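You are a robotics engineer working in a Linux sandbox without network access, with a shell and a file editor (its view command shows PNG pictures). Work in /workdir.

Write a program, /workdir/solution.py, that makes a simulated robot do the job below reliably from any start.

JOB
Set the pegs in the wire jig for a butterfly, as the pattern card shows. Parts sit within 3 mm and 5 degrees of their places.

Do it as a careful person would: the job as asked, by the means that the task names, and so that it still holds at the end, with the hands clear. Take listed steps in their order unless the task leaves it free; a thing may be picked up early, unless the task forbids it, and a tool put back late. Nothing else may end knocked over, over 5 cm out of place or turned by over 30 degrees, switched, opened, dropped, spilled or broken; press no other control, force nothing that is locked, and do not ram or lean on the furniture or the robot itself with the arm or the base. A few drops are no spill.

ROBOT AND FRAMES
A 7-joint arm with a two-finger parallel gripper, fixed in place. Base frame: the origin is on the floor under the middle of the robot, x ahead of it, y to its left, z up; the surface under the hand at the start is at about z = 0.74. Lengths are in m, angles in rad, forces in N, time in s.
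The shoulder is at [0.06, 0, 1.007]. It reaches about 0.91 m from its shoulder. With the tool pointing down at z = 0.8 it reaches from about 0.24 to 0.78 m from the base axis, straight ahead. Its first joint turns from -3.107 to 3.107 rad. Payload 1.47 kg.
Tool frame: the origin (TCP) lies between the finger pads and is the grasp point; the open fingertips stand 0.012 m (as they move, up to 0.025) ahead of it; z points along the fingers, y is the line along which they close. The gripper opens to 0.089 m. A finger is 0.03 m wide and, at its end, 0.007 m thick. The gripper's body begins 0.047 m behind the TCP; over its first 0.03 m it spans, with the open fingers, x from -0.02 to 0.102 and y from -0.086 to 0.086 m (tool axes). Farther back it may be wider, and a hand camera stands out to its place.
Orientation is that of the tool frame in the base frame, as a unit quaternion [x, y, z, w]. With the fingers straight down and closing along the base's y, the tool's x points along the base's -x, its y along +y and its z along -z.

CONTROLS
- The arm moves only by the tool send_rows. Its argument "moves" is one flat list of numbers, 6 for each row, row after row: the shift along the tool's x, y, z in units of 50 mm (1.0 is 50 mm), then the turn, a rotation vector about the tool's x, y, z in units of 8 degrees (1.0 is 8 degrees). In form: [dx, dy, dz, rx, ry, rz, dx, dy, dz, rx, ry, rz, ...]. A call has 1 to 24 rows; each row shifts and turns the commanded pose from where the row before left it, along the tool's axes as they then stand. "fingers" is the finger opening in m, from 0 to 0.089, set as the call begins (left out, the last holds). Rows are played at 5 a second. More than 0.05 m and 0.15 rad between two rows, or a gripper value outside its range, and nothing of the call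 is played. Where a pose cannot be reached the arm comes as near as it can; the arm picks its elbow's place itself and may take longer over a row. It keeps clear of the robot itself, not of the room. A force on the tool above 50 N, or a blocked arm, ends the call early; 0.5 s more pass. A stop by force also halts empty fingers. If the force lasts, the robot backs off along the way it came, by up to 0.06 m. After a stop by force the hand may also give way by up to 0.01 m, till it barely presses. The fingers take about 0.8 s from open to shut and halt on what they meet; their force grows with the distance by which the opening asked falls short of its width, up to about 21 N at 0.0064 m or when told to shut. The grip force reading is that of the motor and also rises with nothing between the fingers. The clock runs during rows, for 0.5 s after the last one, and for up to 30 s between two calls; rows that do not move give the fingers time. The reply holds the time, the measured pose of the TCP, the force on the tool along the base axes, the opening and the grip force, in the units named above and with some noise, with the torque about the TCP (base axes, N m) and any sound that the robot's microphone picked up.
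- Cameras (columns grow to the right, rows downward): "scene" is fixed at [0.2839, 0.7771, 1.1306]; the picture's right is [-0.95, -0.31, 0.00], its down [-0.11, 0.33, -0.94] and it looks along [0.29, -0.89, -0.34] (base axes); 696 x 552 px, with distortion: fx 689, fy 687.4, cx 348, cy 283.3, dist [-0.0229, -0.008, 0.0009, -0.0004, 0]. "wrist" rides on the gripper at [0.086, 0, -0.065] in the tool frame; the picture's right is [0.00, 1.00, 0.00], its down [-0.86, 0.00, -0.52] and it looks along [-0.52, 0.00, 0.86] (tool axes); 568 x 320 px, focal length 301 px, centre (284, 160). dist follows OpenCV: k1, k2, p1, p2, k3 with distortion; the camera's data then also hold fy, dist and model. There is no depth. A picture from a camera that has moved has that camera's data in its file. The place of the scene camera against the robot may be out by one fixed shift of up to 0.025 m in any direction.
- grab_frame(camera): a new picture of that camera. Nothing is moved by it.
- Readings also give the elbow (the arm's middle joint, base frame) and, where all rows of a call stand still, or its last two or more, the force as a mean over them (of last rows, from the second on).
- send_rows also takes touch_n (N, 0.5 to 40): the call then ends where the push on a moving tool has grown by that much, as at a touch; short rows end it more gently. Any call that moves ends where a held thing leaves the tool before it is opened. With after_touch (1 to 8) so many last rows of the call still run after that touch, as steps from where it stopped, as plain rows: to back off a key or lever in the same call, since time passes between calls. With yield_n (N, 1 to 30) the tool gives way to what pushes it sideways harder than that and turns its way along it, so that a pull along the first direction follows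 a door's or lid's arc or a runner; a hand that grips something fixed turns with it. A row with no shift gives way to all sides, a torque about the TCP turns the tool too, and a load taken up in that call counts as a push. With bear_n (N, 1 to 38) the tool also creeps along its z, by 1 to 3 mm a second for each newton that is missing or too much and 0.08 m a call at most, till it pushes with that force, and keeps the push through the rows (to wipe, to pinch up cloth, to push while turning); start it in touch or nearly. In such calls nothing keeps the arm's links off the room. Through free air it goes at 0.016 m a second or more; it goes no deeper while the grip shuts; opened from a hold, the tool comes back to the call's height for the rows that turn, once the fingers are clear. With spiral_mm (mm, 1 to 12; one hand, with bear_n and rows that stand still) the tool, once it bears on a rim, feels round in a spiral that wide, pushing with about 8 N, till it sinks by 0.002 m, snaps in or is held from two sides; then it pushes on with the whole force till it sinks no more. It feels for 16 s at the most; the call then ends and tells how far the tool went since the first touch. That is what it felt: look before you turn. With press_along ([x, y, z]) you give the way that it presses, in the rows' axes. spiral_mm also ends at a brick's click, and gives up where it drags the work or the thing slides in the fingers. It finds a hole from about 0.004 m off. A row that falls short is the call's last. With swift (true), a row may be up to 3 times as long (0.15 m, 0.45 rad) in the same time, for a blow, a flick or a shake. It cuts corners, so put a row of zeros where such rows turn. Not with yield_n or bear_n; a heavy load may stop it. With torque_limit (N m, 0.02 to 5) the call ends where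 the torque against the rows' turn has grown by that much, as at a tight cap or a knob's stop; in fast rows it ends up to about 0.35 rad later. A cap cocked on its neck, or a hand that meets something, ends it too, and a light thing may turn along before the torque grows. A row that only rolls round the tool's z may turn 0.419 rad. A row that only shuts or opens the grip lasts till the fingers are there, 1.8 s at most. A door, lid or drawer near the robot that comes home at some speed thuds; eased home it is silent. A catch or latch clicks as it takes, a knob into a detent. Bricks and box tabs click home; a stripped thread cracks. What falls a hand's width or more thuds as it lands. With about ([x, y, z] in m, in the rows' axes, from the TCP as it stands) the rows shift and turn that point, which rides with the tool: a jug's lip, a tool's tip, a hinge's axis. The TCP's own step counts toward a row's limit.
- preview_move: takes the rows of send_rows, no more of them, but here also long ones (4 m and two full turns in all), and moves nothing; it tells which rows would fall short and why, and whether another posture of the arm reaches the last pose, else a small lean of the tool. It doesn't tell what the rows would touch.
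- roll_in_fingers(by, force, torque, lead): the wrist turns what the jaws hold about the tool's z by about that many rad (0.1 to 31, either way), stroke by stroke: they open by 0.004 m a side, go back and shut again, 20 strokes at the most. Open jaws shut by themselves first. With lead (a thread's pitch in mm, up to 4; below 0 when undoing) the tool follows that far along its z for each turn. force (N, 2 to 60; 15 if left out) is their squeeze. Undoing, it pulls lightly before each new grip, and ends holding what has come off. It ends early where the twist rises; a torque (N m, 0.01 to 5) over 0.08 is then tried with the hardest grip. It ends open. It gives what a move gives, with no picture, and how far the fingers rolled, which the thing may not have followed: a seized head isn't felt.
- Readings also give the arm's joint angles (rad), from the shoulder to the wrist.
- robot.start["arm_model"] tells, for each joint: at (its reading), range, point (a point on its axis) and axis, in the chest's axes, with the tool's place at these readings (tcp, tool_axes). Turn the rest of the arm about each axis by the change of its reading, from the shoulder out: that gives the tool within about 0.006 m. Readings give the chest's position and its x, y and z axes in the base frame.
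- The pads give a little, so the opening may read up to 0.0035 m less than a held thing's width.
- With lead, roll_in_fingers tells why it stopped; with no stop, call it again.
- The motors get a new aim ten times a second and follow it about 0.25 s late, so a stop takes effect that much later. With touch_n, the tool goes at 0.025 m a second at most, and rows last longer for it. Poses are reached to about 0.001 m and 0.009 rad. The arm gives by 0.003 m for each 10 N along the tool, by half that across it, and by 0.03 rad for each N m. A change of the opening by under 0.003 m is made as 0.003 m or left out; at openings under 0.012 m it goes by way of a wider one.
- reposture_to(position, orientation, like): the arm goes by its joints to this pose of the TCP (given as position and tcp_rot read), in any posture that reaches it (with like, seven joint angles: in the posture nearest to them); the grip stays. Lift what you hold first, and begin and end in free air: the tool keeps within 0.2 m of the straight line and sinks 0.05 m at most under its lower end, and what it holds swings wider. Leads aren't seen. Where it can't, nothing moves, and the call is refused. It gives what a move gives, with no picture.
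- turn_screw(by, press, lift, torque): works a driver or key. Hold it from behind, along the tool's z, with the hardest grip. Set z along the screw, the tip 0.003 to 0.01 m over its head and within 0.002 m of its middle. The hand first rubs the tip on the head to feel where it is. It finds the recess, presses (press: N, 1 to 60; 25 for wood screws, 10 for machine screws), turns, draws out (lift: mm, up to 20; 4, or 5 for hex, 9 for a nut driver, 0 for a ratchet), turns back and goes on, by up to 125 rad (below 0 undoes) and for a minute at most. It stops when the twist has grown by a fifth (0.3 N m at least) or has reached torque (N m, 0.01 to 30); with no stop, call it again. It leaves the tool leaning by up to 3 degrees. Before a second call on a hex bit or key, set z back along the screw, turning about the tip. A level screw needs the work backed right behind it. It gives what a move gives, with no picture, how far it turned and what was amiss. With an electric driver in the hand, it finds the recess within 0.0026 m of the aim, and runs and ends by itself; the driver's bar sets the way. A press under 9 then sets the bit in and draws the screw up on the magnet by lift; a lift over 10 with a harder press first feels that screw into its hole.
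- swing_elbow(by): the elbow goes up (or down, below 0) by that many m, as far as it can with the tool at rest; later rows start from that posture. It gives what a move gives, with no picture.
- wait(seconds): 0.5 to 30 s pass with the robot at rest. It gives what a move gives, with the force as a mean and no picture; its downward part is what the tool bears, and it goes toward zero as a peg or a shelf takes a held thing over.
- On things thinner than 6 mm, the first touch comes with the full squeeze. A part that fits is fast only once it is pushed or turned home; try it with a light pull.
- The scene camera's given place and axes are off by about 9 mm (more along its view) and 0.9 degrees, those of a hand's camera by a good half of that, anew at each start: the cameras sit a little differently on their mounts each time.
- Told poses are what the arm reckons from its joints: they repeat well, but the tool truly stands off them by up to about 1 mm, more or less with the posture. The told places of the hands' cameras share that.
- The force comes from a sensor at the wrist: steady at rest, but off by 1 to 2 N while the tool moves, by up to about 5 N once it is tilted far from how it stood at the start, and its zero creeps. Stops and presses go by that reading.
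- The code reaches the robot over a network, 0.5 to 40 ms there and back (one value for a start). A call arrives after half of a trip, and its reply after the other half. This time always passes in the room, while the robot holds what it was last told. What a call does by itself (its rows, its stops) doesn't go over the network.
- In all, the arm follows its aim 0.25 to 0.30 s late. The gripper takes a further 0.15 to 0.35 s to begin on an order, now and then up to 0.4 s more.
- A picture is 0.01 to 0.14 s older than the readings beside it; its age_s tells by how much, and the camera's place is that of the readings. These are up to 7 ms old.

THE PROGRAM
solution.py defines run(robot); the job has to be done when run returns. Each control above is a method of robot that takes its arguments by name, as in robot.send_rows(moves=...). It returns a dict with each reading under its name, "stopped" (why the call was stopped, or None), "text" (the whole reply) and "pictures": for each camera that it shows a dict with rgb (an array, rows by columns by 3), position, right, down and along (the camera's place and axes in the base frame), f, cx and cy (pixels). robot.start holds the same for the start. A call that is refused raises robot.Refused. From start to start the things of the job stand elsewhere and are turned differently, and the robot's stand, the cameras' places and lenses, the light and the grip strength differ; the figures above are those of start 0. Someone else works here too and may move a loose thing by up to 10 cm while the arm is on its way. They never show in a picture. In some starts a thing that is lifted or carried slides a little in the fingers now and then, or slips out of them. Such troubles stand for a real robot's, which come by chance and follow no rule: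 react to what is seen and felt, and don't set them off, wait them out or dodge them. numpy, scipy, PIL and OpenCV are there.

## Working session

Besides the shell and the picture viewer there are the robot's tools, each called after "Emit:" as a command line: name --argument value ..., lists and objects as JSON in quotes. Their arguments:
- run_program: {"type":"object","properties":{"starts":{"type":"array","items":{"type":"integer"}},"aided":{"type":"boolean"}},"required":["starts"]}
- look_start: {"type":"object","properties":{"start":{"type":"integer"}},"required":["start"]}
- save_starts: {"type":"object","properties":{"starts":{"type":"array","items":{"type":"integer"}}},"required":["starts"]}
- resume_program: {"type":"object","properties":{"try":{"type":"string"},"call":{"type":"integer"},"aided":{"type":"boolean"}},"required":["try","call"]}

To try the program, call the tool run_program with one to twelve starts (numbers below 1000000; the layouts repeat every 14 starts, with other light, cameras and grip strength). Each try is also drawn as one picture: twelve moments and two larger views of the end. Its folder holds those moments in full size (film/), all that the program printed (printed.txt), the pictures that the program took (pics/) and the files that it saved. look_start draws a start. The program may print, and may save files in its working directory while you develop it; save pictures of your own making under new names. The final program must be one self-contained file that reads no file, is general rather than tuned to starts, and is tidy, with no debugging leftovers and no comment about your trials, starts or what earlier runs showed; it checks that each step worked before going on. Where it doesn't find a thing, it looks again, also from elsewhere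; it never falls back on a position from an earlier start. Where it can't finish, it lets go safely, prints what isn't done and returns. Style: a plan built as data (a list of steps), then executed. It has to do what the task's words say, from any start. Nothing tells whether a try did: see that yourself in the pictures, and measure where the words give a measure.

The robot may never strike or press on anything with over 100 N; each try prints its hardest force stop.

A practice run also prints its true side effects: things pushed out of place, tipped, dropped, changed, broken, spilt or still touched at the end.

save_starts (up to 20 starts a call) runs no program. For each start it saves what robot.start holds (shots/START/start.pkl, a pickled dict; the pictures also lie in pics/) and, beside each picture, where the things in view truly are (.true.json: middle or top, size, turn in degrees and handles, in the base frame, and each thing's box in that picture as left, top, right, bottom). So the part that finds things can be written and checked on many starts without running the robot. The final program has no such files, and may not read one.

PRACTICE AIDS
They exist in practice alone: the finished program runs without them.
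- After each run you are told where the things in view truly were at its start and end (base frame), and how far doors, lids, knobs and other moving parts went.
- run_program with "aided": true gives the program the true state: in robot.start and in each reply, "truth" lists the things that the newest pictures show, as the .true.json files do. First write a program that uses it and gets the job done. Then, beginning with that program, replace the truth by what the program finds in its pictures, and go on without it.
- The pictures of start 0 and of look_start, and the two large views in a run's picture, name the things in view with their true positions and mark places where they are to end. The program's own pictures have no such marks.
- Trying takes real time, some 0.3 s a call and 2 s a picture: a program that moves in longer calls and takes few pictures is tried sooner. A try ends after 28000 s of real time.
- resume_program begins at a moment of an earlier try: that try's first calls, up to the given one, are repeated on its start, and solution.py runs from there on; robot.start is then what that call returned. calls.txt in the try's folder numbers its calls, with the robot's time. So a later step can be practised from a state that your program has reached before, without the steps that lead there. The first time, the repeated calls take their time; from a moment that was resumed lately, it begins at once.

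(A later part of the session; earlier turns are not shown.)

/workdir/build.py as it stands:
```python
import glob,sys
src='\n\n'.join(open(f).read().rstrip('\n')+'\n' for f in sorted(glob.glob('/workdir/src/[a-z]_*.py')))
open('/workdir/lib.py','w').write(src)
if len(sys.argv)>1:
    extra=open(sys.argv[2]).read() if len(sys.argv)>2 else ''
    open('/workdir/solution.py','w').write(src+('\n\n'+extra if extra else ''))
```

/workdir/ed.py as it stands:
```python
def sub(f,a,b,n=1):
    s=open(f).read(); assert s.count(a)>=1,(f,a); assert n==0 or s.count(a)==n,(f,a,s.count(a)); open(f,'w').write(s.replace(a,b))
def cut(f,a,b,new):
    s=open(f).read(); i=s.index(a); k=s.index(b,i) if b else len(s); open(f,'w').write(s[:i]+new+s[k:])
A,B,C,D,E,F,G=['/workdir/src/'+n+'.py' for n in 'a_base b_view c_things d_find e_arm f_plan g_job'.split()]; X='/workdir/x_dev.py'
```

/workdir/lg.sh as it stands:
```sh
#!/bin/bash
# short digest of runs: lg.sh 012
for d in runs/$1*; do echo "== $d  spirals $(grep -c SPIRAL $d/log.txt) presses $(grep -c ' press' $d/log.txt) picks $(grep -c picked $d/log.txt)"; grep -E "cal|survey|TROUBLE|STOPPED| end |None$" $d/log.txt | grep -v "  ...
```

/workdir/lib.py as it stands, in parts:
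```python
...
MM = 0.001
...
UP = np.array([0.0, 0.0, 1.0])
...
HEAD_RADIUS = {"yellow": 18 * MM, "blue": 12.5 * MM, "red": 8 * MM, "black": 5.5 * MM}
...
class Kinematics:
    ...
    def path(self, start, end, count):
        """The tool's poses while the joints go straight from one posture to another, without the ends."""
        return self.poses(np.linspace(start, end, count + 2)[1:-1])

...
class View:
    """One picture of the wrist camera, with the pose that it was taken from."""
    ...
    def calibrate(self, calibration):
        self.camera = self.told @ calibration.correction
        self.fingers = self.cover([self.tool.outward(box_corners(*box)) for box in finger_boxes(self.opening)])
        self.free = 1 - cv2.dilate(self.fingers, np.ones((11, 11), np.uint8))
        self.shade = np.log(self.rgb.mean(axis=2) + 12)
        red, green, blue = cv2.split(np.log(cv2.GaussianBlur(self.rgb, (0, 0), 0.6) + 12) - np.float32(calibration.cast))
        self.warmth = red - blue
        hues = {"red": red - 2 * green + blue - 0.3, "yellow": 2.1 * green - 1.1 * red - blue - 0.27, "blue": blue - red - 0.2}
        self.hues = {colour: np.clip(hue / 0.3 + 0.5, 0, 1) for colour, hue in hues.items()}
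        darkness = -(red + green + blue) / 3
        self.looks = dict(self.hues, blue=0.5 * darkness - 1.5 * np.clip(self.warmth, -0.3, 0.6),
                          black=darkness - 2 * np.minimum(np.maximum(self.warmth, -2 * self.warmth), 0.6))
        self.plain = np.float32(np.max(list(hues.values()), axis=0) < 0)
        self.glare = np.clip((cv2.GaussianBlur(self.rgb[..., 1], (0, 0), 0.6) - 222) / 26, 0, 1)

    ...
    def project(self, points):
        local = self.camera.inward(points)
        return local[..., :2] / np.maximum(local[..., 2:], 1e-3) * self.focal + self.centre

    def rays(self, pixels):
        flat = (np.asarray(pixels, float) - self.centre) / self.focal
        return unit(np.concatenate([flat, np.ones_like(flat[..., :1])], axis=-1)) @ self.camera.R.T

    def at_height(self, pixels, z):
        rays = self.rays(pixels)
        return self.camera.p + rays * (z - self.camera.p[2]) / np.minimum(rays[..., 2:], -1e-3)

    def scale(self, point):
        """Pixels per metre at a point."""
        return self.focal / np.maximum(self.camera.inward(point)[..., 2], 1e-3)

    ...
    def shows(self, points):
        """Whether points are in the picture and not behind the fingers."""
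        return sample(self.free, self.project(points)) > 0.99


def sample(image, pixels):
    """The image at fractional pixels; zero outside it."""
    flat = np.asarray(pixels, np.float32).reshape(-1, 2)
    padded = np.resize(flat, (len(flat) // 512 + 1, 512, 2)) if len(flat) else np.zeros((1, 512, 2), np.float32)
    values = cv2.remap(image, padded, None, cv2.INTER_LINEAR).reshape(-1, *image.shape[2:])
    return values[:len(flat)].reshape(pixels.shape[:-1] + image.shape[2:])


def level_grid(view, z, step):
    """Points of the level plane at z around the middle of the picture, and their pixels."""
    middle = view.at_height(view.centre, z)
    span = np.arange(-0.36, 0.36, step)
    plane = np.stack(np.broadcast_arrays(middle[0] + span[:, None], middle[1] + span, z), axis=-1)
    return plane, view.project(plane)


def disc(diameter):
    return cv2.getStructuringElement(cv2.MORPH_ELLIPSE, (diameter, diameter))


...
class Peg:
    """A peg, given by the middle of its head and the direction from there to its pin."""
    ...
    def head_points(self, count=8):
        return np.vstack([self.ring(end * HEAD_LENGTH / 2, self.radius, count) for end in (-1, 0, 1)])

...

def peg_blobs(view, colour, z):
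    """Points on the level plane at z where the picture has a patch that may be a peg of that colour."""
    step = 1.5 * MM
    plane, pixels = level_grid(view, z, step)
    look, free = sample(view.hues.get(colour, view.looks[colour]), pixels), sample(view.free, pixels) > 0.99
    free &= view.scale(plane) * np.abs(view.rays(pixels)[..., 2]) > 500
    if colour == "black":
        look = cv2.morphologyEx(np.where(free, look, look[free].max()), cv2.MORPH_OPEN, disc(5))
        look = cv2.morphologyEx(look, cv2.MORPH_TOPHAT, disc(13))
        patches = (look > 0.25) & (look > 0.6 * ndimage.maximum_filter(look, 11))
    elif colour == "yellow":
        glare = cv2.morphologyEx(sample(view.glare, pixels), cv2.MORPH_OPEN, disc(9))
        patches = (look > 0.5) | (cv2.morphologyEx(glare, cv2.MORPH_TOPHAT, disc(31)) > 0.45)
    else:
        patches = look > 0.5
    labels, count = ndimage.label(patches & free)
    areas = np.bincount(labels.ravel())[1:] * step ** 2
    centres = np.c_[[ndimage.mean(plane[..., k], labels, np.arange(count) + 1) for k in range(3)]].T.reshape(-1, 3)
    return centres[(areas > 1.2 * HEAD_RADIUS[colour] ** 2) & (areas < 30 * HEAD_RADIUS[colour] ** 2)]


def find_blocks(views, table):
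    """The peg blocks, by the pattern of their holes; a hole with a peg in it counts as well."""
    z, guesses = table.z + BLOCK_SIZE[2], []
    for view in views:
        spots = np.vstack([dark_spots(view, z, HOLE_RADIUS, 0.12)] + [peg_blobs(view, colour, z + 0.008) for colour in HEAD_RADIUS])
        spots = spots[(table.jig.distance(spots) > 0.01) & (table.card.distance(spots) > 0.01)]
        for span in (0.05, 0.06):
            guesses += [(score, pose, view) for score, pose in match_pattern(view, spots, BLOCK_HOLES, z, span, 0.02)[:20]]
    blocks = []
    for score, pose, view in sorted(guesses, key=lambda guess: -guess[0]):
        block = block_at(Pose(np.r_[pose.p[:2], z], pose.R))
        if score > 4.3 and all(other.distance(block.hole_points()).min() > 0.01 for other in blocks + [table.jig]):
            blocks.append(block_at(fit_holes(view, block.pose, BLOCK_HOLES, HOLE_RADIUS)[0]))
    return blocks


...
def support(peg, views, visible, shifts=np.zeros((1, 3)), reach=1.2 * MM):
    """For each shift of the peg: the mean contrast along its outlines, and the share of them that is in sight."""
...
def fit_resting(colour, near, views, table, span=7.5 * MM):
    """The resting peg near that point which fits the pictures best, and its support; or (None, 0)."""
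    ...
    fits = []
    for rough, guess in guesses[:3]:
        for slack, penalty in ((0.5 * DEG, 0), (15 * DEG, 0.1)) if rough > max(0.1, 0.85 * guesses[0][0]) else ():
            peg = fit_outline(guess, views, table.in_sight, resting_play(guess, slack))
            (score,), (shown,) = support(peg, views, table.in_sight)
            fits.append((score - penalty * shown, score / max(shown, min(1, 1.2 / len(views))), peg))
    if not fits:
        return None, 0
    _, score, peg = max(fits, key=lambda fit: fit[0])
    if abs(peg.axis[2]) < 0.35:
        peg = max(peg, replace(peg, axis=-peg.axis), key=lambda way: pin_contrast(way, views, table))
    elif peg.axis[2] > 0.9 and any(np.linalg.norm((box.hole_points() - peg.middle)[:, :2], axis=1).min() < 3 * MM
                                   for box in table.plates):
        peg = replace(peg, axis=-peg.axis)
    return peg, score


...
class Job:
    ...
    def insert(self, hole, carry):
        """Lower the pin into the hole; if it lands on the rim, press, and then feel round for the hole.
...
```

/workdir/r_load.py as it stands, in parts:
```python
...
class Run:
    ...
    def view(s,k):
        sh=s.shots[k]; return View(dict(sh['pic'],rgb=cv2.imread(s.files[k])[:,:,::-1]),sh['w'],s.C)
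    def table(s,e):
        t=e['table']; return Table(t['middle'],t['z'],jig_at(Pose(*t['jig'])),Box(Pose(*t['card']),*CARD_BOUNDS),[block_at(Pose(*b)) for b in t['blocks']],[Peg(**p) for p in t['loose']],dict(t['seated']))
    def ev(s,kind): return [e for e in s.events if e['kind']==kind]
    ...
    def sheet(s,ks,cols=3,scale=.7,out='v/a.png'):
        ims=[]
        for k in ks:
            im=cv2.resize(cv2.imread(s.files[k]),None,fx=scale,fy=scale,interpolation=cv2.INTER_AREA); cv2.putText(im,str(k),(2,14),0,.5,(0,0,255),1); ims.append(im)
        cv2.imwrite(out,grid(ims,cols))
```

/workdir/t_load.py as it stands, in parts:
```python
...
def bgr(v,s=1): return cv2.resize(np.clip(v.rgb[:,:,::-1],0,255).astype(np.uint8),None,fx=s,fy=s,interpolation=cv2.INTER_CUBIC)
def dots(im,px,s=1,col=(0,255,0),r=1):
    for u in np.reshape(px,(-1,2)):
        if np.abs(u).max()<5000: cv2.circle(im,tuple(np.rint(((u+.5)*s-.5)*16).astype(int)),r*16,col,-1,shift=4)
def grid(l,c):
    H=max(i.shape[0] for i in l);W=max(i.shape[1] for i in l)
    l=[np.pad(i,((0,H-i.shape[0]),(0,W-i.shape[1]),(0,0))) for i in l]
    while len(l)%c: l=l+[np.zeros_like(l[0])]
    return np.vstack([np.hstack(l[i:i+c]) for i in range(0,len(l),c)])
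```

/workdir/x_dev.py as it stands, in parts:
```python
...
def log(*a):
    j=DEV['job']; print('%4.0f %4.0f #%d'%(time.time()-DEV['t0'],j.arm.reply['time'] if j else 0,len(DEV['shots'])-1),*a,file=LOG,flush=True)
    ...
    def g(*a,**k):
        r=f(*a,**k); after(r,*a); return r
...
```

```bash
cd /workdir; ./lg.sh 022 130 | grep -v " cal "; grep -h -B3 "TROUBLE" runs/022_start3[479]/log.txt | cut -c1-150
```

```text
== runs/022_start28  spirals 7 presses 10 picks 14
 104   82 #23 survey seated 0 blocks 2 loose 14 yel36 yel34 blu0 blu0 red0 red89 red0 red0 bla0 bla90 bla0 bla90 bla0 bla0
 318  375 #57   SPIRAL [-1.  -0.8 -4.2] None
 542  684 #97 survey seated 14 blocks 2 loose 0 
 542  684 #97 end 14 refused 1
== runs/022_start31  spirals 2 presses 8 picks 19
 105   83 #23 survey seated 0 blocks 2 loose 14 yel38 yel34 blu0 blu0 red0 red0 red89 red0 bla0 bla89 bla0 bla90 bla0 bla0
 600  796 #117 survey seated 14 blocks 2 loose 0 
 600  796 #117 end 14 refused 3
== runs/022_start32  spirals 3 presses 6 picks 15
  94   82 #23 survey seated 0 blocks 2 loose 14 yel0 yel0 blu0 blu0 red0 red89 red0 red0 bla0 bla89 bla0 bla0 bla0 bla0
 504  657 #101 survey seated 14 blocks 2 loose 0 
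 504  657 #101 end 14 refused 2
== runs/022_start34  spirals 8 presses 12 picks 17
 122   86 #23 survey seated 0 blocks 2 loose 14 yel0 yel89 blu0 blu0 red0 red90 red90 red0 bla89 bla0 bla89 bla0 bla0 bla0
 441  528 #79 TROUBLE a yellow peg isn't where it was
 548  651 #109 survey seated 10 blocks 2 loose 3 red89 bla89 bla90
 722  887 #131   SPIRAL [-4.  -2.1 -6.8] None
 824 1004 #162 survey seated 13 blocks 2 loose 0 
 874 1075 #176 survey seated 13 blocks 2 loose 1 yel89
 897 1111 #179 TROUBLE the yellow peg has moved
 996 1228 #209 survey seated 13 blocks 2 loose 0 
1103 1360 #239 survey seated 13 blocks 2 loose 0 
1242 1495 #269 survey seated 13 blocks 2 loose 1 yel89
1272 1525 #271 TROUBLE a yellow peg isn't where it was
1446 1646 #301 survey seated 13 blocks 2 loose 0 
1620 1772 #331 survey seated 13 blocks 2 loose 0 
1741 1907 #361 survey seated 13 blocks 2 loose 0 
1797 1978 #375 survey seated 13 blocks 2 loose 1 yel0
1835 2044 #384 survey seated 14 blocks 2 loose 0 
1835 2044 #384 end 14 refused 5
== runs/022_start37  spirals 2 presses 6 picks 14
 101   88 #23 survey seated 0 blocks 2 loose 14 yel32 yel37 blu41 blu0 red0 red0 red0 red0 bla0 bla0 bla0 bla0 bla0 bla0
 297  355 #59 TROUBLE there is no free way for the arm
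 344  412 #73 survey seated 7 blocks 2 loose 7 yel37 blu40 blu0 red0 red0 red0 red0
 541  694 #112 survey seated 14 blocks 2 loose 0 
 541  694 #112 end 14 refused 0
== runs/022_start39  spirals 5 presses 10 picks 22
 109   76 #23 survey seated 0 blocks 2 loose 14 yel36 yel34 blu179 blu0 red89 red0 red0 red0 bla89 bla0 bla0 bla0 bla0 bla89
 340  415 #64 TROUBLE there is no free way for the arm
 390  465 #78 survey seated 8 blocks 2 loose 6 yel37 yel33 blu179 red89 bla90 bla89
 623  803 #113 TROUBLE the arm was stopped on its way (the held thing left the tool; the commanded pose is now the measured one)
 671  859 #127 survey seated 11 blocks 2 loose 3 blu179 bla90 bla90
 823 1117 #158 survey seated 14 blocks 2 loose 0 
 823 1117 #158 end 14 refused 2
 427  510 #76   press [-0.1 -0.1 -0.2] None
 430  513 #76   SPIRAL [-1.7 -0.3 -8.2] stopped in row 2: it sank and bears again, or is h
 433  518 #77   done A3 err [ 1.   0.5 -0.8] tilt 0/0
 441  528 #79 TROUBLE a yellow peg isn't where it was
--
 874 1075 #176 survey seated 13 blocks 2 loose 1 yel89
 886 1099 #178 inspect yellow [796. 173. 758.] t90 moved [ 1.  -2.5  0.3] err [125.2 -67.7  -4.9] tilt 90/0 s0.63
 892 1099 #178   plan c2.0 x-4.0 y0.0 z20.8 g105.0 -> yellow [489. 190. 757.] t90 lean 21>15
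 897 1111 #179 TROUBLE the yellow peg has moved
 996 1228 #209 survey seated 13 blocks 2 loose 0 
1103 1360 #239 survey seated 13 blocks 2 loose 0 
1242 1495 #269 survey seated 13 blocks 2 loose 1 yel89
1272 1525 #271 TROUBLE a yellow peg isn't where it was
--
 284  339 #57   held x4.1 y0.5 z22.6 g0.0 s0.76 err [-1.5 -0.6 -1.4] tilt 0/1 | before err [-1.1 -0.3 -1.4] tilt 0/1
 291  345 #57   lowered [ 0.  -0.5 -0.6] [-0.4 -0.3  0.9] True
 294  350 #58   done J7 err [-0.8 -1.5 -0.8] tilt 0/0
 297  355 #59 TROUBLE there is no free way for the arm
--
 329  403 #62   lowered [ 0.4 -0.4  3.8] [ 1.4 -0.4 -0.6] True
 332  406 #62   press [ 0.2  0.  -1.8] None
 337  411 #63   done A3 err [ 0.8 -0.8 -1. ] tilt 0/0
 340  415 #64 TROUBLE there is no free way for the arm
--
 617  792 #112 inspect black [ 387. -124.  759.] t0 moved [-0.1 -0.4 -1. ] err [-0.7  0.2 -0.7] tilt 0/0 s0.93
 618  792 #112   plan c0.3 x0.0 y0.0 z22.4 g0.0 -> black [518. 234. 768.] t0 lean 0>0
 622  801 #113   picked x0.3 y0.0 z22.0 g0.0 w 0.0108
 623  803 #113 TROUBLE the arm was stopped on its way (the held thing left the tool; the commanded pose is now the measured one)
```

```bash
cd /workdir; python3 - <<'E'
from r_load import *
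r=Run('022_start34'); last=None; ks=[]
for k,s in enumerate(r.shots):
    T=[(tuple(t['centre']),t['tilt']) for t in s['truth'] if t['name'].startswith('yellow') and t['centre'][1]<-.15]
    if T: 
        ks.append(k)
        if T!=last: print(k,T); last=T
print([k for k in ks if 78<k<210])
print(r.table(r.ev('survey')[1]).middle)
r.sheet([k for k in ks if 78<k<110][:9]+[177,178,179],4,.62)
E
tail -12 runs/022_start34/log.txt | cut -c1-150
```

```text
0 [((0.567, -0.389, 0.755), 0)]
[]
[ 0.66 -0.02  0.76]
1620 1772 #331 survey seated 13 blocks 2 loose 0 
1741 1907 #361 survey seated 13 blocks 2 loose 0 
1797 1978 #375 survey seated 13 blocks 2 loose 1 yel0
1807 2000 #377 inspect yellow [667. 240. 766.] t0 moved [ 0.1 -0.6 -0.5] err [ 1.4 -0.1 -2. ] tilt 0/0 s0.92
1807 2000 #377   plan c0.4 x0.0 y0.0 z20.8 g0.0 -> yellow [681. -86. 767.] t0 lean 0>0
1813 2012 #378   picked x0.1 y0.0 z20.9 g0.0 w 0.0359
1815 2014 #379   held x0.1 y-0.3 z20.9 g0.0 s0.91 err [ 2.1 -0.5 -2. ] tilt 0/0 | before err [ 2.1 -0.8 -2. ] tilt 0/0
1818 2019 #379   lowered [-0.3 -0.1  7.5] [0.5 0.4 1.8] True
1822 2022 #379   press [-0.2  0.1 -4.2] None
1825 2027 #380   done H5 err [ 0.5  0.3 -0.9] tilt 0/0
1835 2044 #384 survey seated 14 blocks 2 loose 0 
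1835 2044 #384 end 14 refused 5
```

View /workdir/v/a.png

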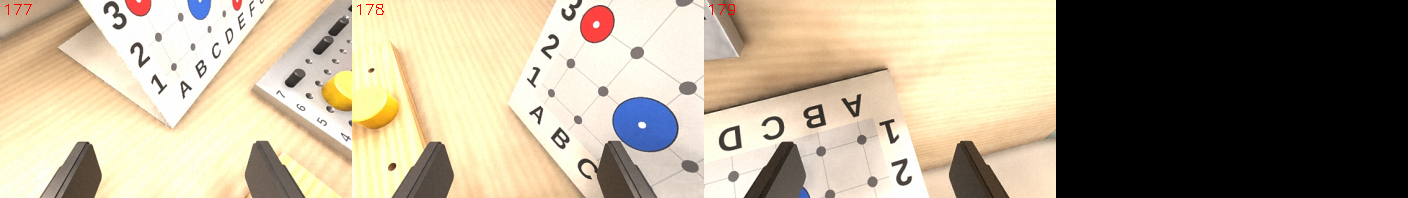

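```bash
cd /workdir; python3 - <<'E'
from r_load import *
r=Run('022_start34'); ims=[]
print(r.C.cast)
tb=r.table(r.ev('survey')[0]); p=Peg('yellow',np.array([.666,.24,.768]),-UP)
for k in [14,15,16,17,18,376]:
    v=r.view(k); g=lambda a:np.repeat((np.clip(a,0,1)*255).astype(np.uint8)[...,None],3,2)
    im=bgr(v); dots(im,v.project(peg_blobs(v,'yellow',.757)),1,(255,0,0),4)
    ims+=[cv2.resize(x,None,fx=.6,fy=.6,interpolation=cv2.INTER_AREA) for x in (im,g(v.hues['yellow']),g(v.glare),g((np.log(v.rgb[...,1]+12)-np.log(v.rgb[...,2]+12))/.8))]
    print(k,support(p,[v],tb.in_sight),sample(v.rgb,v.project(np.array([[.666,.24,.778],[.666,.28,.758],[.74,.28,.74]]))).round().tolist())
cv2.imwrite('v/a.png',grid(ims,4))
E
```

```text
[ 0.03 -0.   -0.03]
14 (array([0.45]), array([0.61])) [[253.0, 253.0, 245.0], [255.0, 255.0, 253.0], [255.0, 254.0, 240.0]]
15 (array([0.43]), array([0.54])) [[255.0, 255.0, 150.0], [254.0, 255.0, 216.0], [252.0, 251.0, 228.0]]
16 (array([0.38]), array([0.54])) [[254.0, 255.0, 223.0], [254.0, 254.0, 220.0], [251.0, 253.0, 214.0]]
17 (array([0.65]), array([0.89])) [[255.0, 255.0, 114.0], [250.0, 245.0, 168.0], [255.0, 217.0, 168.0]]
18 (array([0.56]), array([0.79])) [[255.0, 255.0, 134.0], [255.0, 254.0, 190.0], [249.0, 237.0, 184.0]]
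376 (array([0.33]), array([0.61])) [[251.0, 253.0, 117.0], [250.0, 247.0, 164.0], [254.0, 255.0, 220.0]]
```

View /workdir/v/a.png

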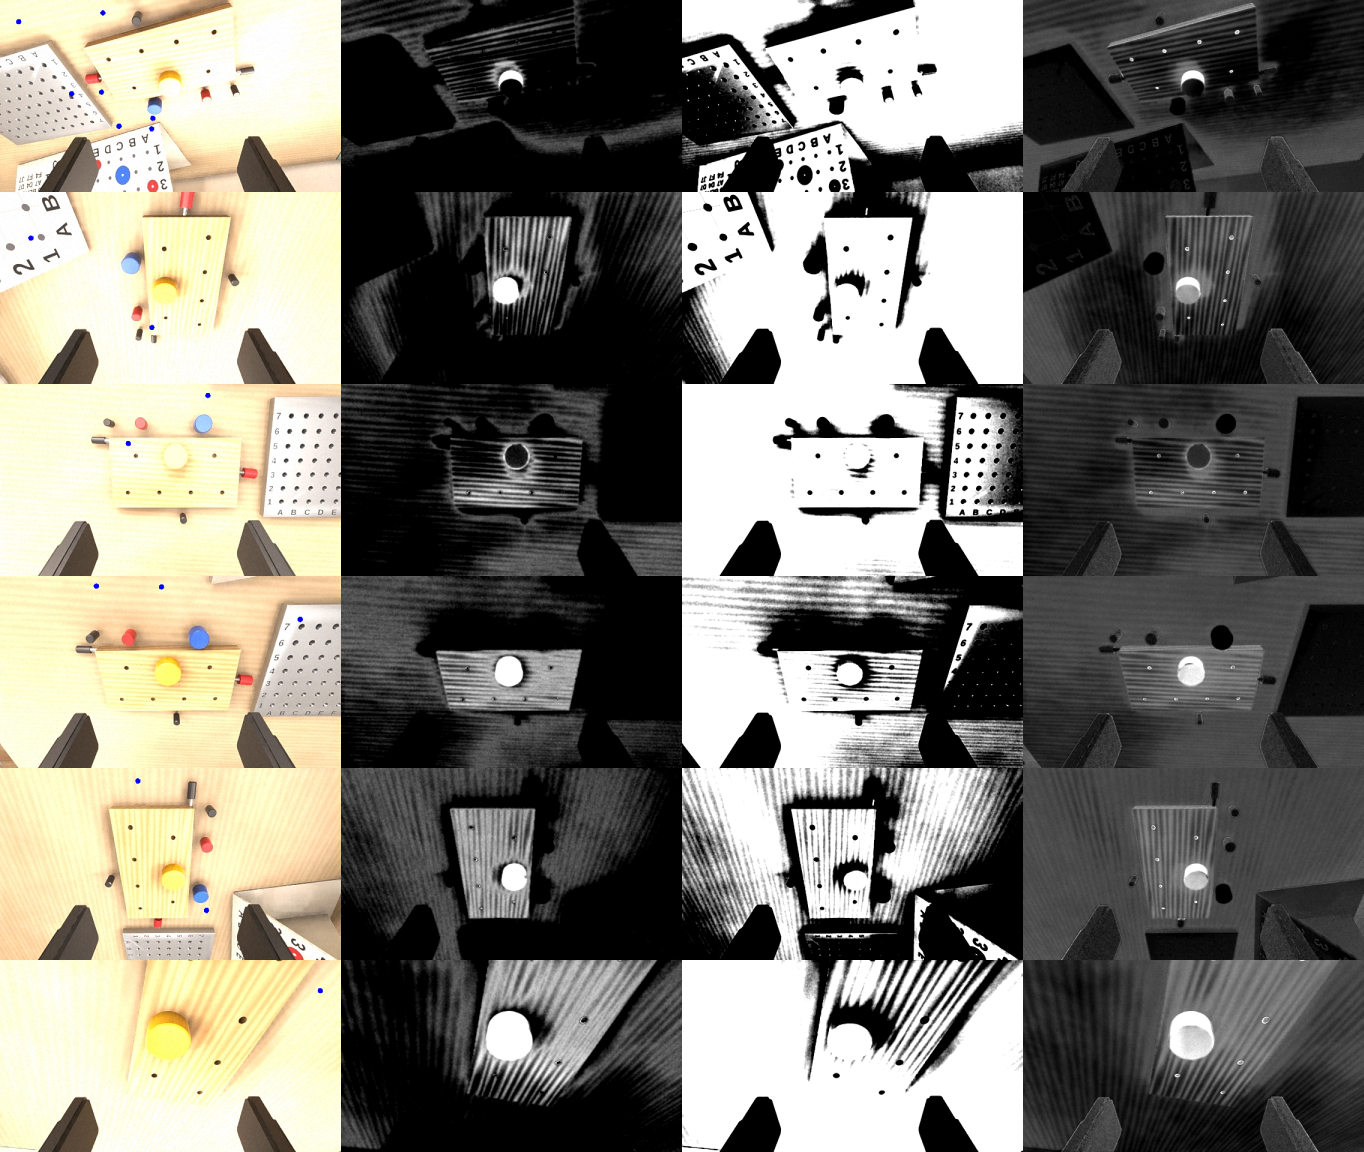

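```bash
cd /workdir; python3 - <<'E'
from ed import *
sub(B,'''        self.looks = dict(self.hues, blue=0.5 * darkness - 1.5 * np.clip(self.warmth, -0.3, 0.6),
                          black=darkness - 2 * np.minimum(np.maximum(self.warmth, -2 * self.warmth), 0.6))
''','''        self.looks = {"red": self.hues["red"], "yellow": np.clip(hues["yellow"] / 0.3 + 0.5, 0, 1.8),
                      "blue": 0.5 * darkness - 1.5 * np.clip(self.warmth, -0.3, 0.6),
                      "black": darkness - 2 * np.minimum(np.maximum(self.warmth, -2 * self.warmth), 0.6)}
''')
cut(D,"def peg_blobs(","def find_blocks(",'''def stands_out(image, least, most):
    """By how much patches between those two widths stand out from what is around them."""
    return cv2.morphologyEx(cv2.morphologyEx(image, cv2.MORPH_OPEN, disc(least)), cv2.MORPH_TOPHAT, disc(most))


def peg_blobs(view, colour, z):
    """Points on the level plane at z where the picture has a patch that may be a peg of that colour."""
    step = 1.5 * MM
    plane, pixels = level_grid(view, z, step)
    look = sample(view.hues[colour] if colour == "blue" else view.looks[colour], pixels)
    free = (sample(view.free, pixels) > 0.99) & (view.scale(plane) * np.abs(view.rays(pixels)[..., 2]) > 500)
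    if colour == "black":
        look = stands_out(np.where(free, look, look[free].max()), 5, 13)
        patches = (look > 0.25) & (look > 0.6 * ndimage.maximum_filter(look, 11))
    elif colour == "yellow":
        patches = stands_out(look, 3, 41) > 0.6
        patches = ndimage.binary_propagation(patches, mask=patches | (stands_out(sample(view.glare, pixels), 9, 31) > 0.45))
    else:
        patches = look > 0.5
    labels, count = ndimage.label(patches & free)
    areas = np.bincount(labels.ravel())[1:] * step ** 2
    centres = np.c_[[ndimage.mean(plane[..., k], labels, np.arange(count) + 1) for k in range(3)]].T.reshape(-1, 3)
    return centres[(areas > min(1.2 * HEAD_RADIUS[colour] ** 2, 150 * MM ** 2)) & (areas < 30 * HEAD_RADIUS[colour] ** 2)]


''')
sub(D,'''    _, score, peg = max(fits, key=lambda fit: fit[0])
''','''    _, score, peg = max(fits, key=lambda fit: fit[0])
    if colour == "yellow":
        inside = peg.middle + 0.8 * (peg.head_points() - peg.middle)
        score *= min(1, 4 * max(np.mean(sample(view.looks[colour], view.project(inside)) > 1) for view in views))
''')
E
python3 build.py; (python3 t_survey.py 022_start34:0,1,3,4 > /tmp/p1.txt 2>&1 &); sleep 2; python3 t_survey.py 017_start25:0,1,6 022_start28:0 022_start31:0 022_start37:0 >/tmp/p2.txt 2>&1; cat /tmp/p1.txt /tmp/p2.txt
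```

```text
022_start34 10 14 seated 0 0 loose 13 14 blocks 2 ['MISS yellow [0.67 0.24 0.76] t0']
022_start34 80 30 seated 10 10 loose 4 3 blocks 2 []
022_start34 163 14 seated 13 13 loose 1 1 blocks 2 []
022_start34 180 30 seated 13 13 loose 1 0 blocks 2 []
017_start25 10 14 seated 0 0 loose 14 14 blocks 2 []
017_start25 73 30 seated 9 9 loose 5 4 blocks 2 []
017_start25 274 30 seated 12 12 loose 2 1 blocks 2 []
022_start28 10 14 seated 0 0 loose 14 14 blocks 2 []
022_start31 10 14 seated 0 0 loose 14 14 blocks 2 []
022_start37 10 14 seated 0 0 loose 14 14 blocks 2 []
```

Emit:
save_starts --starts '[100,101,102,103,104,105,106,107,108,109,110,111,112,113,114,115,116,117,118,119]'

```text
shots/100: start.pkl, pics/000_scene.true.json, pics/000_wrist.true.json
shots/101: start.pkl, pics/000_scene.true.json, pics/000_wrist.true.json
shots/102: start.pkl, pics/000_scene.true.json, pics/000_wrist.true.json
shots/103: start.pkl, pics/000_scene.true.json, pics/000_wrist.true.json
shots/104: start.pkl, pics/000_scene.true.json, pics/000_wrist.true.json
shots/105: start.pkl, pics/000_scene.true.json, pics/000_wrist.true.json
shots/106: start.pkl, pics/000_scene.true.json, pics/000_wrist.true.json
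shots/107: start.pkl, pics/000_scene.true.json, pics/000_wrist.true.json
shots/108: start.pkl, pics/000_scene.true.json, pics/000_wrist.true.json
shots/109: start.pkl, pics/000_scene.true.json, pics/000_wrist.true.json
shots/110: start.pkl, pics/000_scene.true.json, pics/000_wrist.true.json
shots/111: start.pkl, pics/000_scene.true.json, pics/000_wrist.true.json
shots/112: start.pkl, pics/000_scene.true.json, pics/000_wrist.true.json
shots/113: start.pkl, pics/000_scene.true.json, pics/000_wrist.true.json
shots/114: start.pkl, pics/000_scene.true.json, pics/000_wrist.true.json
shots/115: start.pkl, pics/000_scene.true.json, pics/000_wrist.true.json
shots/116: start.pkl, pics/000_scene.true.json, pics/000_wrist.true.json
shots/117: start.pkl, pics/000_scene.true.json, pics/000_wrist.true.json
shots/118: start.pkl, pics/000_scene.true.json, pics/000_wrist.true.json
shots/119: start.pkl, pics/000_scene.true.json, pics/000_wrist.true.json
```

Emit:
save_starts --starts '[120,121,122,123,124,125,126,127,128,129,130,131,132,133,134,135,136,137,138,139]'

```text
shots/120: start.pkl, pics/000_scene.true.json, pics/000_wrist.true.json
shots/121: start.pkl, pics/000_scene.true.json, pics/000_wrist.true.json
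shots/122: start.pkl, pics/000_scene.true.json, pics/000_wrist.true.json
shots/123: start.pkl, pics/000_scene.true.json, pics/000_wrist.true.json
shots/124: start.pkl, pics/000_scene.true.json, pics/000_wrist.true.json
shots/125: start.pkl, pics/000_scene.true.json, pics/000_wrist.true.json
shots/126: start.pkl, pics/000_scene.true.json, pics/000_wrist.true.json
shots/127: start.pkl, pics/000_scene.true.json, pics/000_wrist.true.json
shots/128: start.pkl, pics/000_scene.true.json, pics/000_wrist.true.json
shots/129: start.pkl, pics/000_scene.true.json, pics/000_wrist.true.json
shots/130: start.pkl, pics/000_scene.true.json, pics/000_wrist.true.json
shots/131: start.pkl, pics/000_scene.true.json, pics/000_wrist.true.json
shots/132: start.pkl, pics/000_scene.true.json, pics/000_wrist.true.json
shots/133: start.pkl, pics/000_scene.true.json, pics/000_wrist.true.json
shots/134: start.pkl, pics/000_scene.true.json, pics/000_wrist.true.json
shots/135: start.pkl, pics/000_scene.true.json, pics/000_wrist.true.json
shots/136: start.pkl, pics/000_scene.true.json, pics/000_wrist.true.json
shots/137: start.pkl, pics/000_scene.true.json, pics/000_wrist.true.json
shots/138: start.pkl, pics/000_scene.true.json, pics/000_wrist.true.json
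shots/139: start.pkl, pics/000_scene.true.json, pics/000_wrist.true.json
```

Emit:
save_starts --starts '[140,141,142,143,144,145,146,147,148,149,150,151,152,153,154,155,156,157,158,159]'

```text
shots/140: start.pkl, pics/000_scene.true.json, pics/000_wrist.true.json
shots/141: start.pkl, pics/000_scene.true.json, pics/000_wrist.true.json
shots/142: start.pkl, pics/000_scene.true.json, pics/000_wrist.true.json
shots/143: start.pkl, pics/000_scene.true.json, pics/000_wrist.true.json
shots/144: start.pkl, pics/000_scene.true.json, pics/000_wrist.true.json
shots/145: start.pkl, pics/000_scene.true.json, pics/000_wrist.true.json
shots/146: start.pkl, pics/000_scene.true.json, pics/000_wrist.true.json
shots/147: start.pkl, pics/000_scene.true.json, pics/000_wrist.true.json
shots/148: start.pkl, pics/000_scene.true.json, pics/000_wrist.true.json
shots/149: start.pkl, pics/000_scene.true.json, pics/000_wrist.true.json
shots/150: start.pkl, pics/000_scene.true.json, pics/000_wrist.true.json
shots/151: start.pkl, pics/000_scene.true.json, pics/000_wrist.true.json
shots/152: start.pkl, pics/000_scene.true.json, pics/000_wrist.true.json
shots/153: start.pkl, pics/000_scene.true.json, pics/000_wrist.true.json
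shots/154: start.pkl, pics/000_scene.true.json, pics/000_wrist.true.json
shots/155: start.pkl, pics/000_scene.true.json, pics/000_wrist.true.json
shots/156: start.pkl, pics/000_scene.true.json, pics/000_wrist.true.json
shots/157: start.pkl, pics/000_scene.true.json, pics/000_wrist.true.json
shots/158: start.pkl, pics/000_scene.true.json, pics/000_wrist.true.json
shots/159: start.pkl, pics/000_scene.true.json, pics/000_wrist.true.json
```

```bash
cd /workdir; python3 - <<'E'
from t_load import *
ims=[]
for n in list(range(100,160)):
    im=cv2.imread(f'shots/{n}/pics/000_wrist.png'); g=im.astype(float)
    noise=np.median(np.abs(g-cv2.medianBlur(im,3))[:200].mean(2))
    s=cv2.resize(im,(156,88),interpolation=cv2.INTER_AREA); cv2.putText(s,'%d n%.1f'%(n,noise),(2,11),0,.38,(0,0,255),1); ims.append((g[:200].mean(),s))
cv2.imwrite('v/a.png',grid([s for _,s in sorted(ims,key=lambda x:x[0])],10))
E
```

```text
(no output)
```

View /workdir/v/a.png

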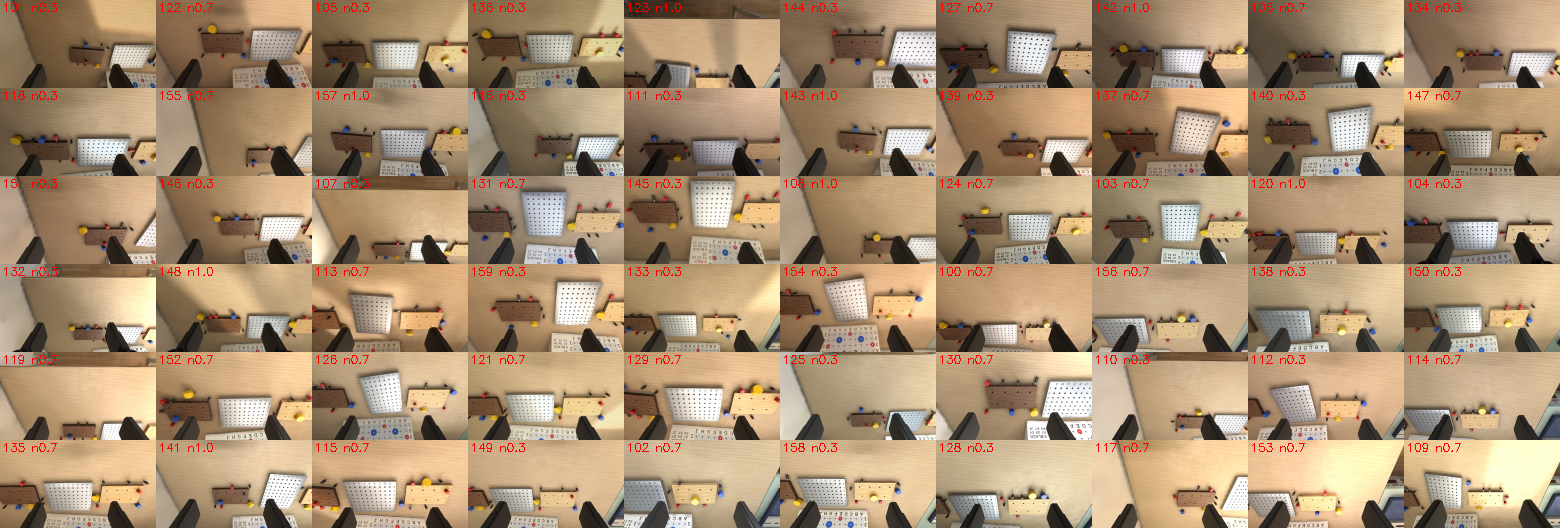

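```bash
cd /workdir; cat > /tmp/t.py <<'E'
import sys; sys.path.insert(0,'/workdir')
from r_load import *
for d in sorted(glob.glob('runs/02[12]*')+glob.glob('runs/017*')):
    fs=sorted(glob.glob(d+'/pics/*_wrist.png'))[:26]; ims=[cv2.imread(f) for f in fs]
    print(d[5:],'mean',[int(i.mean()) for i in ims[:26:2]],'clip %.2f'%np.mean([(i[...,1]>248).mean() for i in ims]))
r=Run('022_start34'); tb=r.table(r.ev('survey')[0]); tb.loose=[]; vs=[r.view(k) for k in range(10,24)]; c=np.array([.666,.24,.768])
for v in vs:
    b=peg_blobs(v,'yellow',.757)
    if v.shows(c): print(((v.at_height(v.project(b),.768)-c)[:,:2]*1000).round().tolist(),end=' | ')
p,s=fit_resting('yellow',c,vs,tb,13*MM); print(p,s)
E
python3 /tmp/t.py
```

```text
017_start16 mean [158, 146, 128, 110, 132, 131, 116, 129, 158, 162, 104, 108, 108] clip 0.01
017_start21 mean [130, 143, 123, 107, 106, 134, 115, 118, 136, 146, 85, 94, 109] clip 0.00
017_start22 mean [138, 153, 121, 125, 137, 138, 130, 144, 177, 163, 97, 119, 116] clip 0.01
017_start25 mean [128, 145, 136, 134, 155, 142, 139, 138, 191, 175, 122, 125, 124] clip 0.06
021_start15 mean [139, 116, 111, 116, 141, 114, 112, 115, 152, 135, 110, 98, 111] clip 0.00
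021_start24 mean [125, 140, 114, 105, 121, 135, 121, 119, 148, 149, 104, 103, 95] clip 0.00
021_start25 mean [128, 146, 137, 148, 156, 143, 138, 138, 191, 176, 135, 126, 124] clip 0.07
021_start27 mean [150, 161, 137, 115, 124, 151, 135, 128, 169, 142, 120, 107, 119] clip 0.01
022_start28 mean [140, 150, 137, 129, 152, 145, 141, 139, 172, 158, 105, 119, 114] clip 0.01
022_start31 mean [187, 196, 156, 130, 151, 168, 162, 143, 172, 161, 120, 122, 124] clip 0.05
022_start32 mean [134, 159, 140, 108, 122, 122, 117, 112, 128, 124, 96, 97, 102] clip 0.00
022_start34 mean [181, 205, 172, 183, 197, 182, 183, 190, 225, 209, 146, 186, 171] clip 0.28
022_start37 mean [134, 156, 123, 133, 124, 118, 123, 136, 164, 158, 116, 113, 109] clip 0.01
022_start39 mean [150, 168, 153, 135, 152, 147, 165, 144, 162, 165, 134, 131, 130] clip 0.01
[] | [[-71.0, -16.0], [9.0, 35.0]] | [[-29.0, -27.0]] | [[-64.0, -27.0], [11.0, -48.0]] | [[-53.0, -23.0], [-0.0, 1.0], [15.0, -58.0], [18.0, 61.0]] | [[-62.0, -17.0], [-62.0, 90.0], [7.0, -30.0], [8.0, 67.0]] | Peg(colour='yellow', middle=array([0.67, 0.24, 0.77]), axis=array([ 0., -0., -1.])) 0.9295999271060349
```

```bash
cd /workdir; python3 - <<'E'
from ed import *
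cut(D,"def stands_out(","def find_blocks(",'''def peg_blobs(view, colour, z):
    """Points on the level plane at z where the picture has a patch that may be a peg of that colour."""
    step, radius = 1.5 * MM, HEAD_RADIUS[colour]
    plane, pixels = level_grid(view, z, step)
    look = sample(view.hues[colour] if colour == "blue" else view.looks[colour], pixels)
    free = (sample(view.free, pixels) > 0.99) & (view.scale(plane) * np.abs(view.rays(pixels)[..., 2]) > 500)
    if colour == "yellow":
        look = cv2.GaussianBlur(look, (0, 0), 6) - cv2.GaussianBlur(look, (0, 0), 15)
        return plane[(look == ndimage.maximum_filter(look, 21)) & (look > 0.25) & free]
    if colour == "black":
        look = cv2.morphologyEx(np.where(free, look, look[free].max()), cv2.MORPH_OPEN, disc(5))
        look = cv2.morphologyEx(look, cv2.MORPH_TOPHAT, disc(13))
        patches = (look > 0.25) & (look > 0.6 * ndimage.maximum_filter(look, 11))
    else:
        patches = look > 0.5
    labels, count = ndimage.label(patches & free)
    areas = np.bincount(labels.ravel())[1:] * step ** 2
    centres = np.c_[[ndimage.mean(plane[..., k], labels, np.arange(count) + 1) for k in range(3)]].T.reshape(-1, 3)
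    return centres[(areas > 1.2 * radius ** 2) & (areas < 30 * radius ** 2)]


''')
sub('r_load.py',"sh=s.shots[k]; return View(dict(sh['pic'],rgb=cv2.imread(s.files[k])[:,:,::-1]),sh['w'],s.C)","""sh=s.shots[k]; im=cv2.imread(s.files[k])[:,:,::-1]; g=float(os.environ.get('GAIN',1))
        if g!=1: im=np.clip(im*g+np.random.default_rng(k).normal(0,2.0,im.shape),0,255).astype(np.uint8)
        return View(dict(sh['pic'],rgb=im),sh['w'],s.C)""")
E
python3 build.py; python3 /tmp/t.py | tail -1; ( (python3 t_survey.py 022_start34:0,1,4 017_start25:1,6; GAIN=0.6 python3 t_survey.py 022_start32:0 021_start24:0 017_start21:0) > /tmp/p1.txt 2>&1 &); sleep 2; GAIN=1.55 python3 t_survey.py 022_start28:0 022_start32:0 022_start37:0 022_start39:0 021_start15:0 021_start24:0 021_start27:0 017_start16:0 017_start22:0 >/tmp/p2.txt 2>&1; cat /tmp/p1.txt /tmp/p2.txt
```

```text
[] | [[-15.0, 6.0]] | [[3.0, -8.0]] | [] | [[2.0, 0.0]] | [[1.0, -6.0]] | Peg(colour='yellow', middle=array([0.67, 0.24, 0.77]), axis=array([ 0., -0., -1.])) 0.9295999271060349
022_start34 10 14 seated 0 0 loose 14 14 blocks 2 []
022_start34 80 30 seated 10 10 loose 3 3 blocks 2 ['MISS yellow [0.67 0.24 0.76] t0']
022_start34 180 30 seated 13 13 loose 0 0 blocks 2 ['MISS yellow [0.67 0.24 0.76] t0']
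017_start25 73 30 seated 9 9 loose 5 4 blocks 2 []
017_start25 274 30 seated 12 12 loose 2 1 blocks 2 []
022_start32 10 14 seated 0 0 loose 14 14 blocks 2 []
021_start24 10 14 seated 0 0 loose 14 14 blocks 2 []
022_start28 10 14 seated 0 0 loose 14 14 blocks 2 []
022_start32 10 14 seated 0 0 loose 14 14 blocks 2 []
022_start37 10 14 seated 0 0 loose 11 14 blocks 2 ['MISS red [0.61 0.32 0.76] t0', 'MISS black [0.56 0.34 0.76] t0', 'MISS black [0.56 0.26 0.76] t0']
022_start39 10 14 seated 0 0 loose 14 14 blocks 2 []
021_start15 10 14 seated 0 0 loose 13 14 blocks 2 ['MISS black [0.71 0.36 0.76] t0']
021_start24 10 14 seated 0 0 loose 11 14 blocks 2 ['MISS yellow [0.62 0.39 0.76] t0', 'MISS black [0.51 0.5  0.76] t0', 'MISS black [0.64 0.51 0.76] t0']
021_start27 10 14 seated 0 0 loose 13 14 blocks 2 ['MISS black [0.68 0.36 0.76] t0']
017_start16 10 14 seated 0 0 loose 14 14 blocks 2 []
017_start22 10 14 seated 1 0 loose 13 14 blocks 2 ['GHOST yellow [731.  95. 765.] t0/37 d103', 'MISS black [0.61 0.41 0.76] t0']
```

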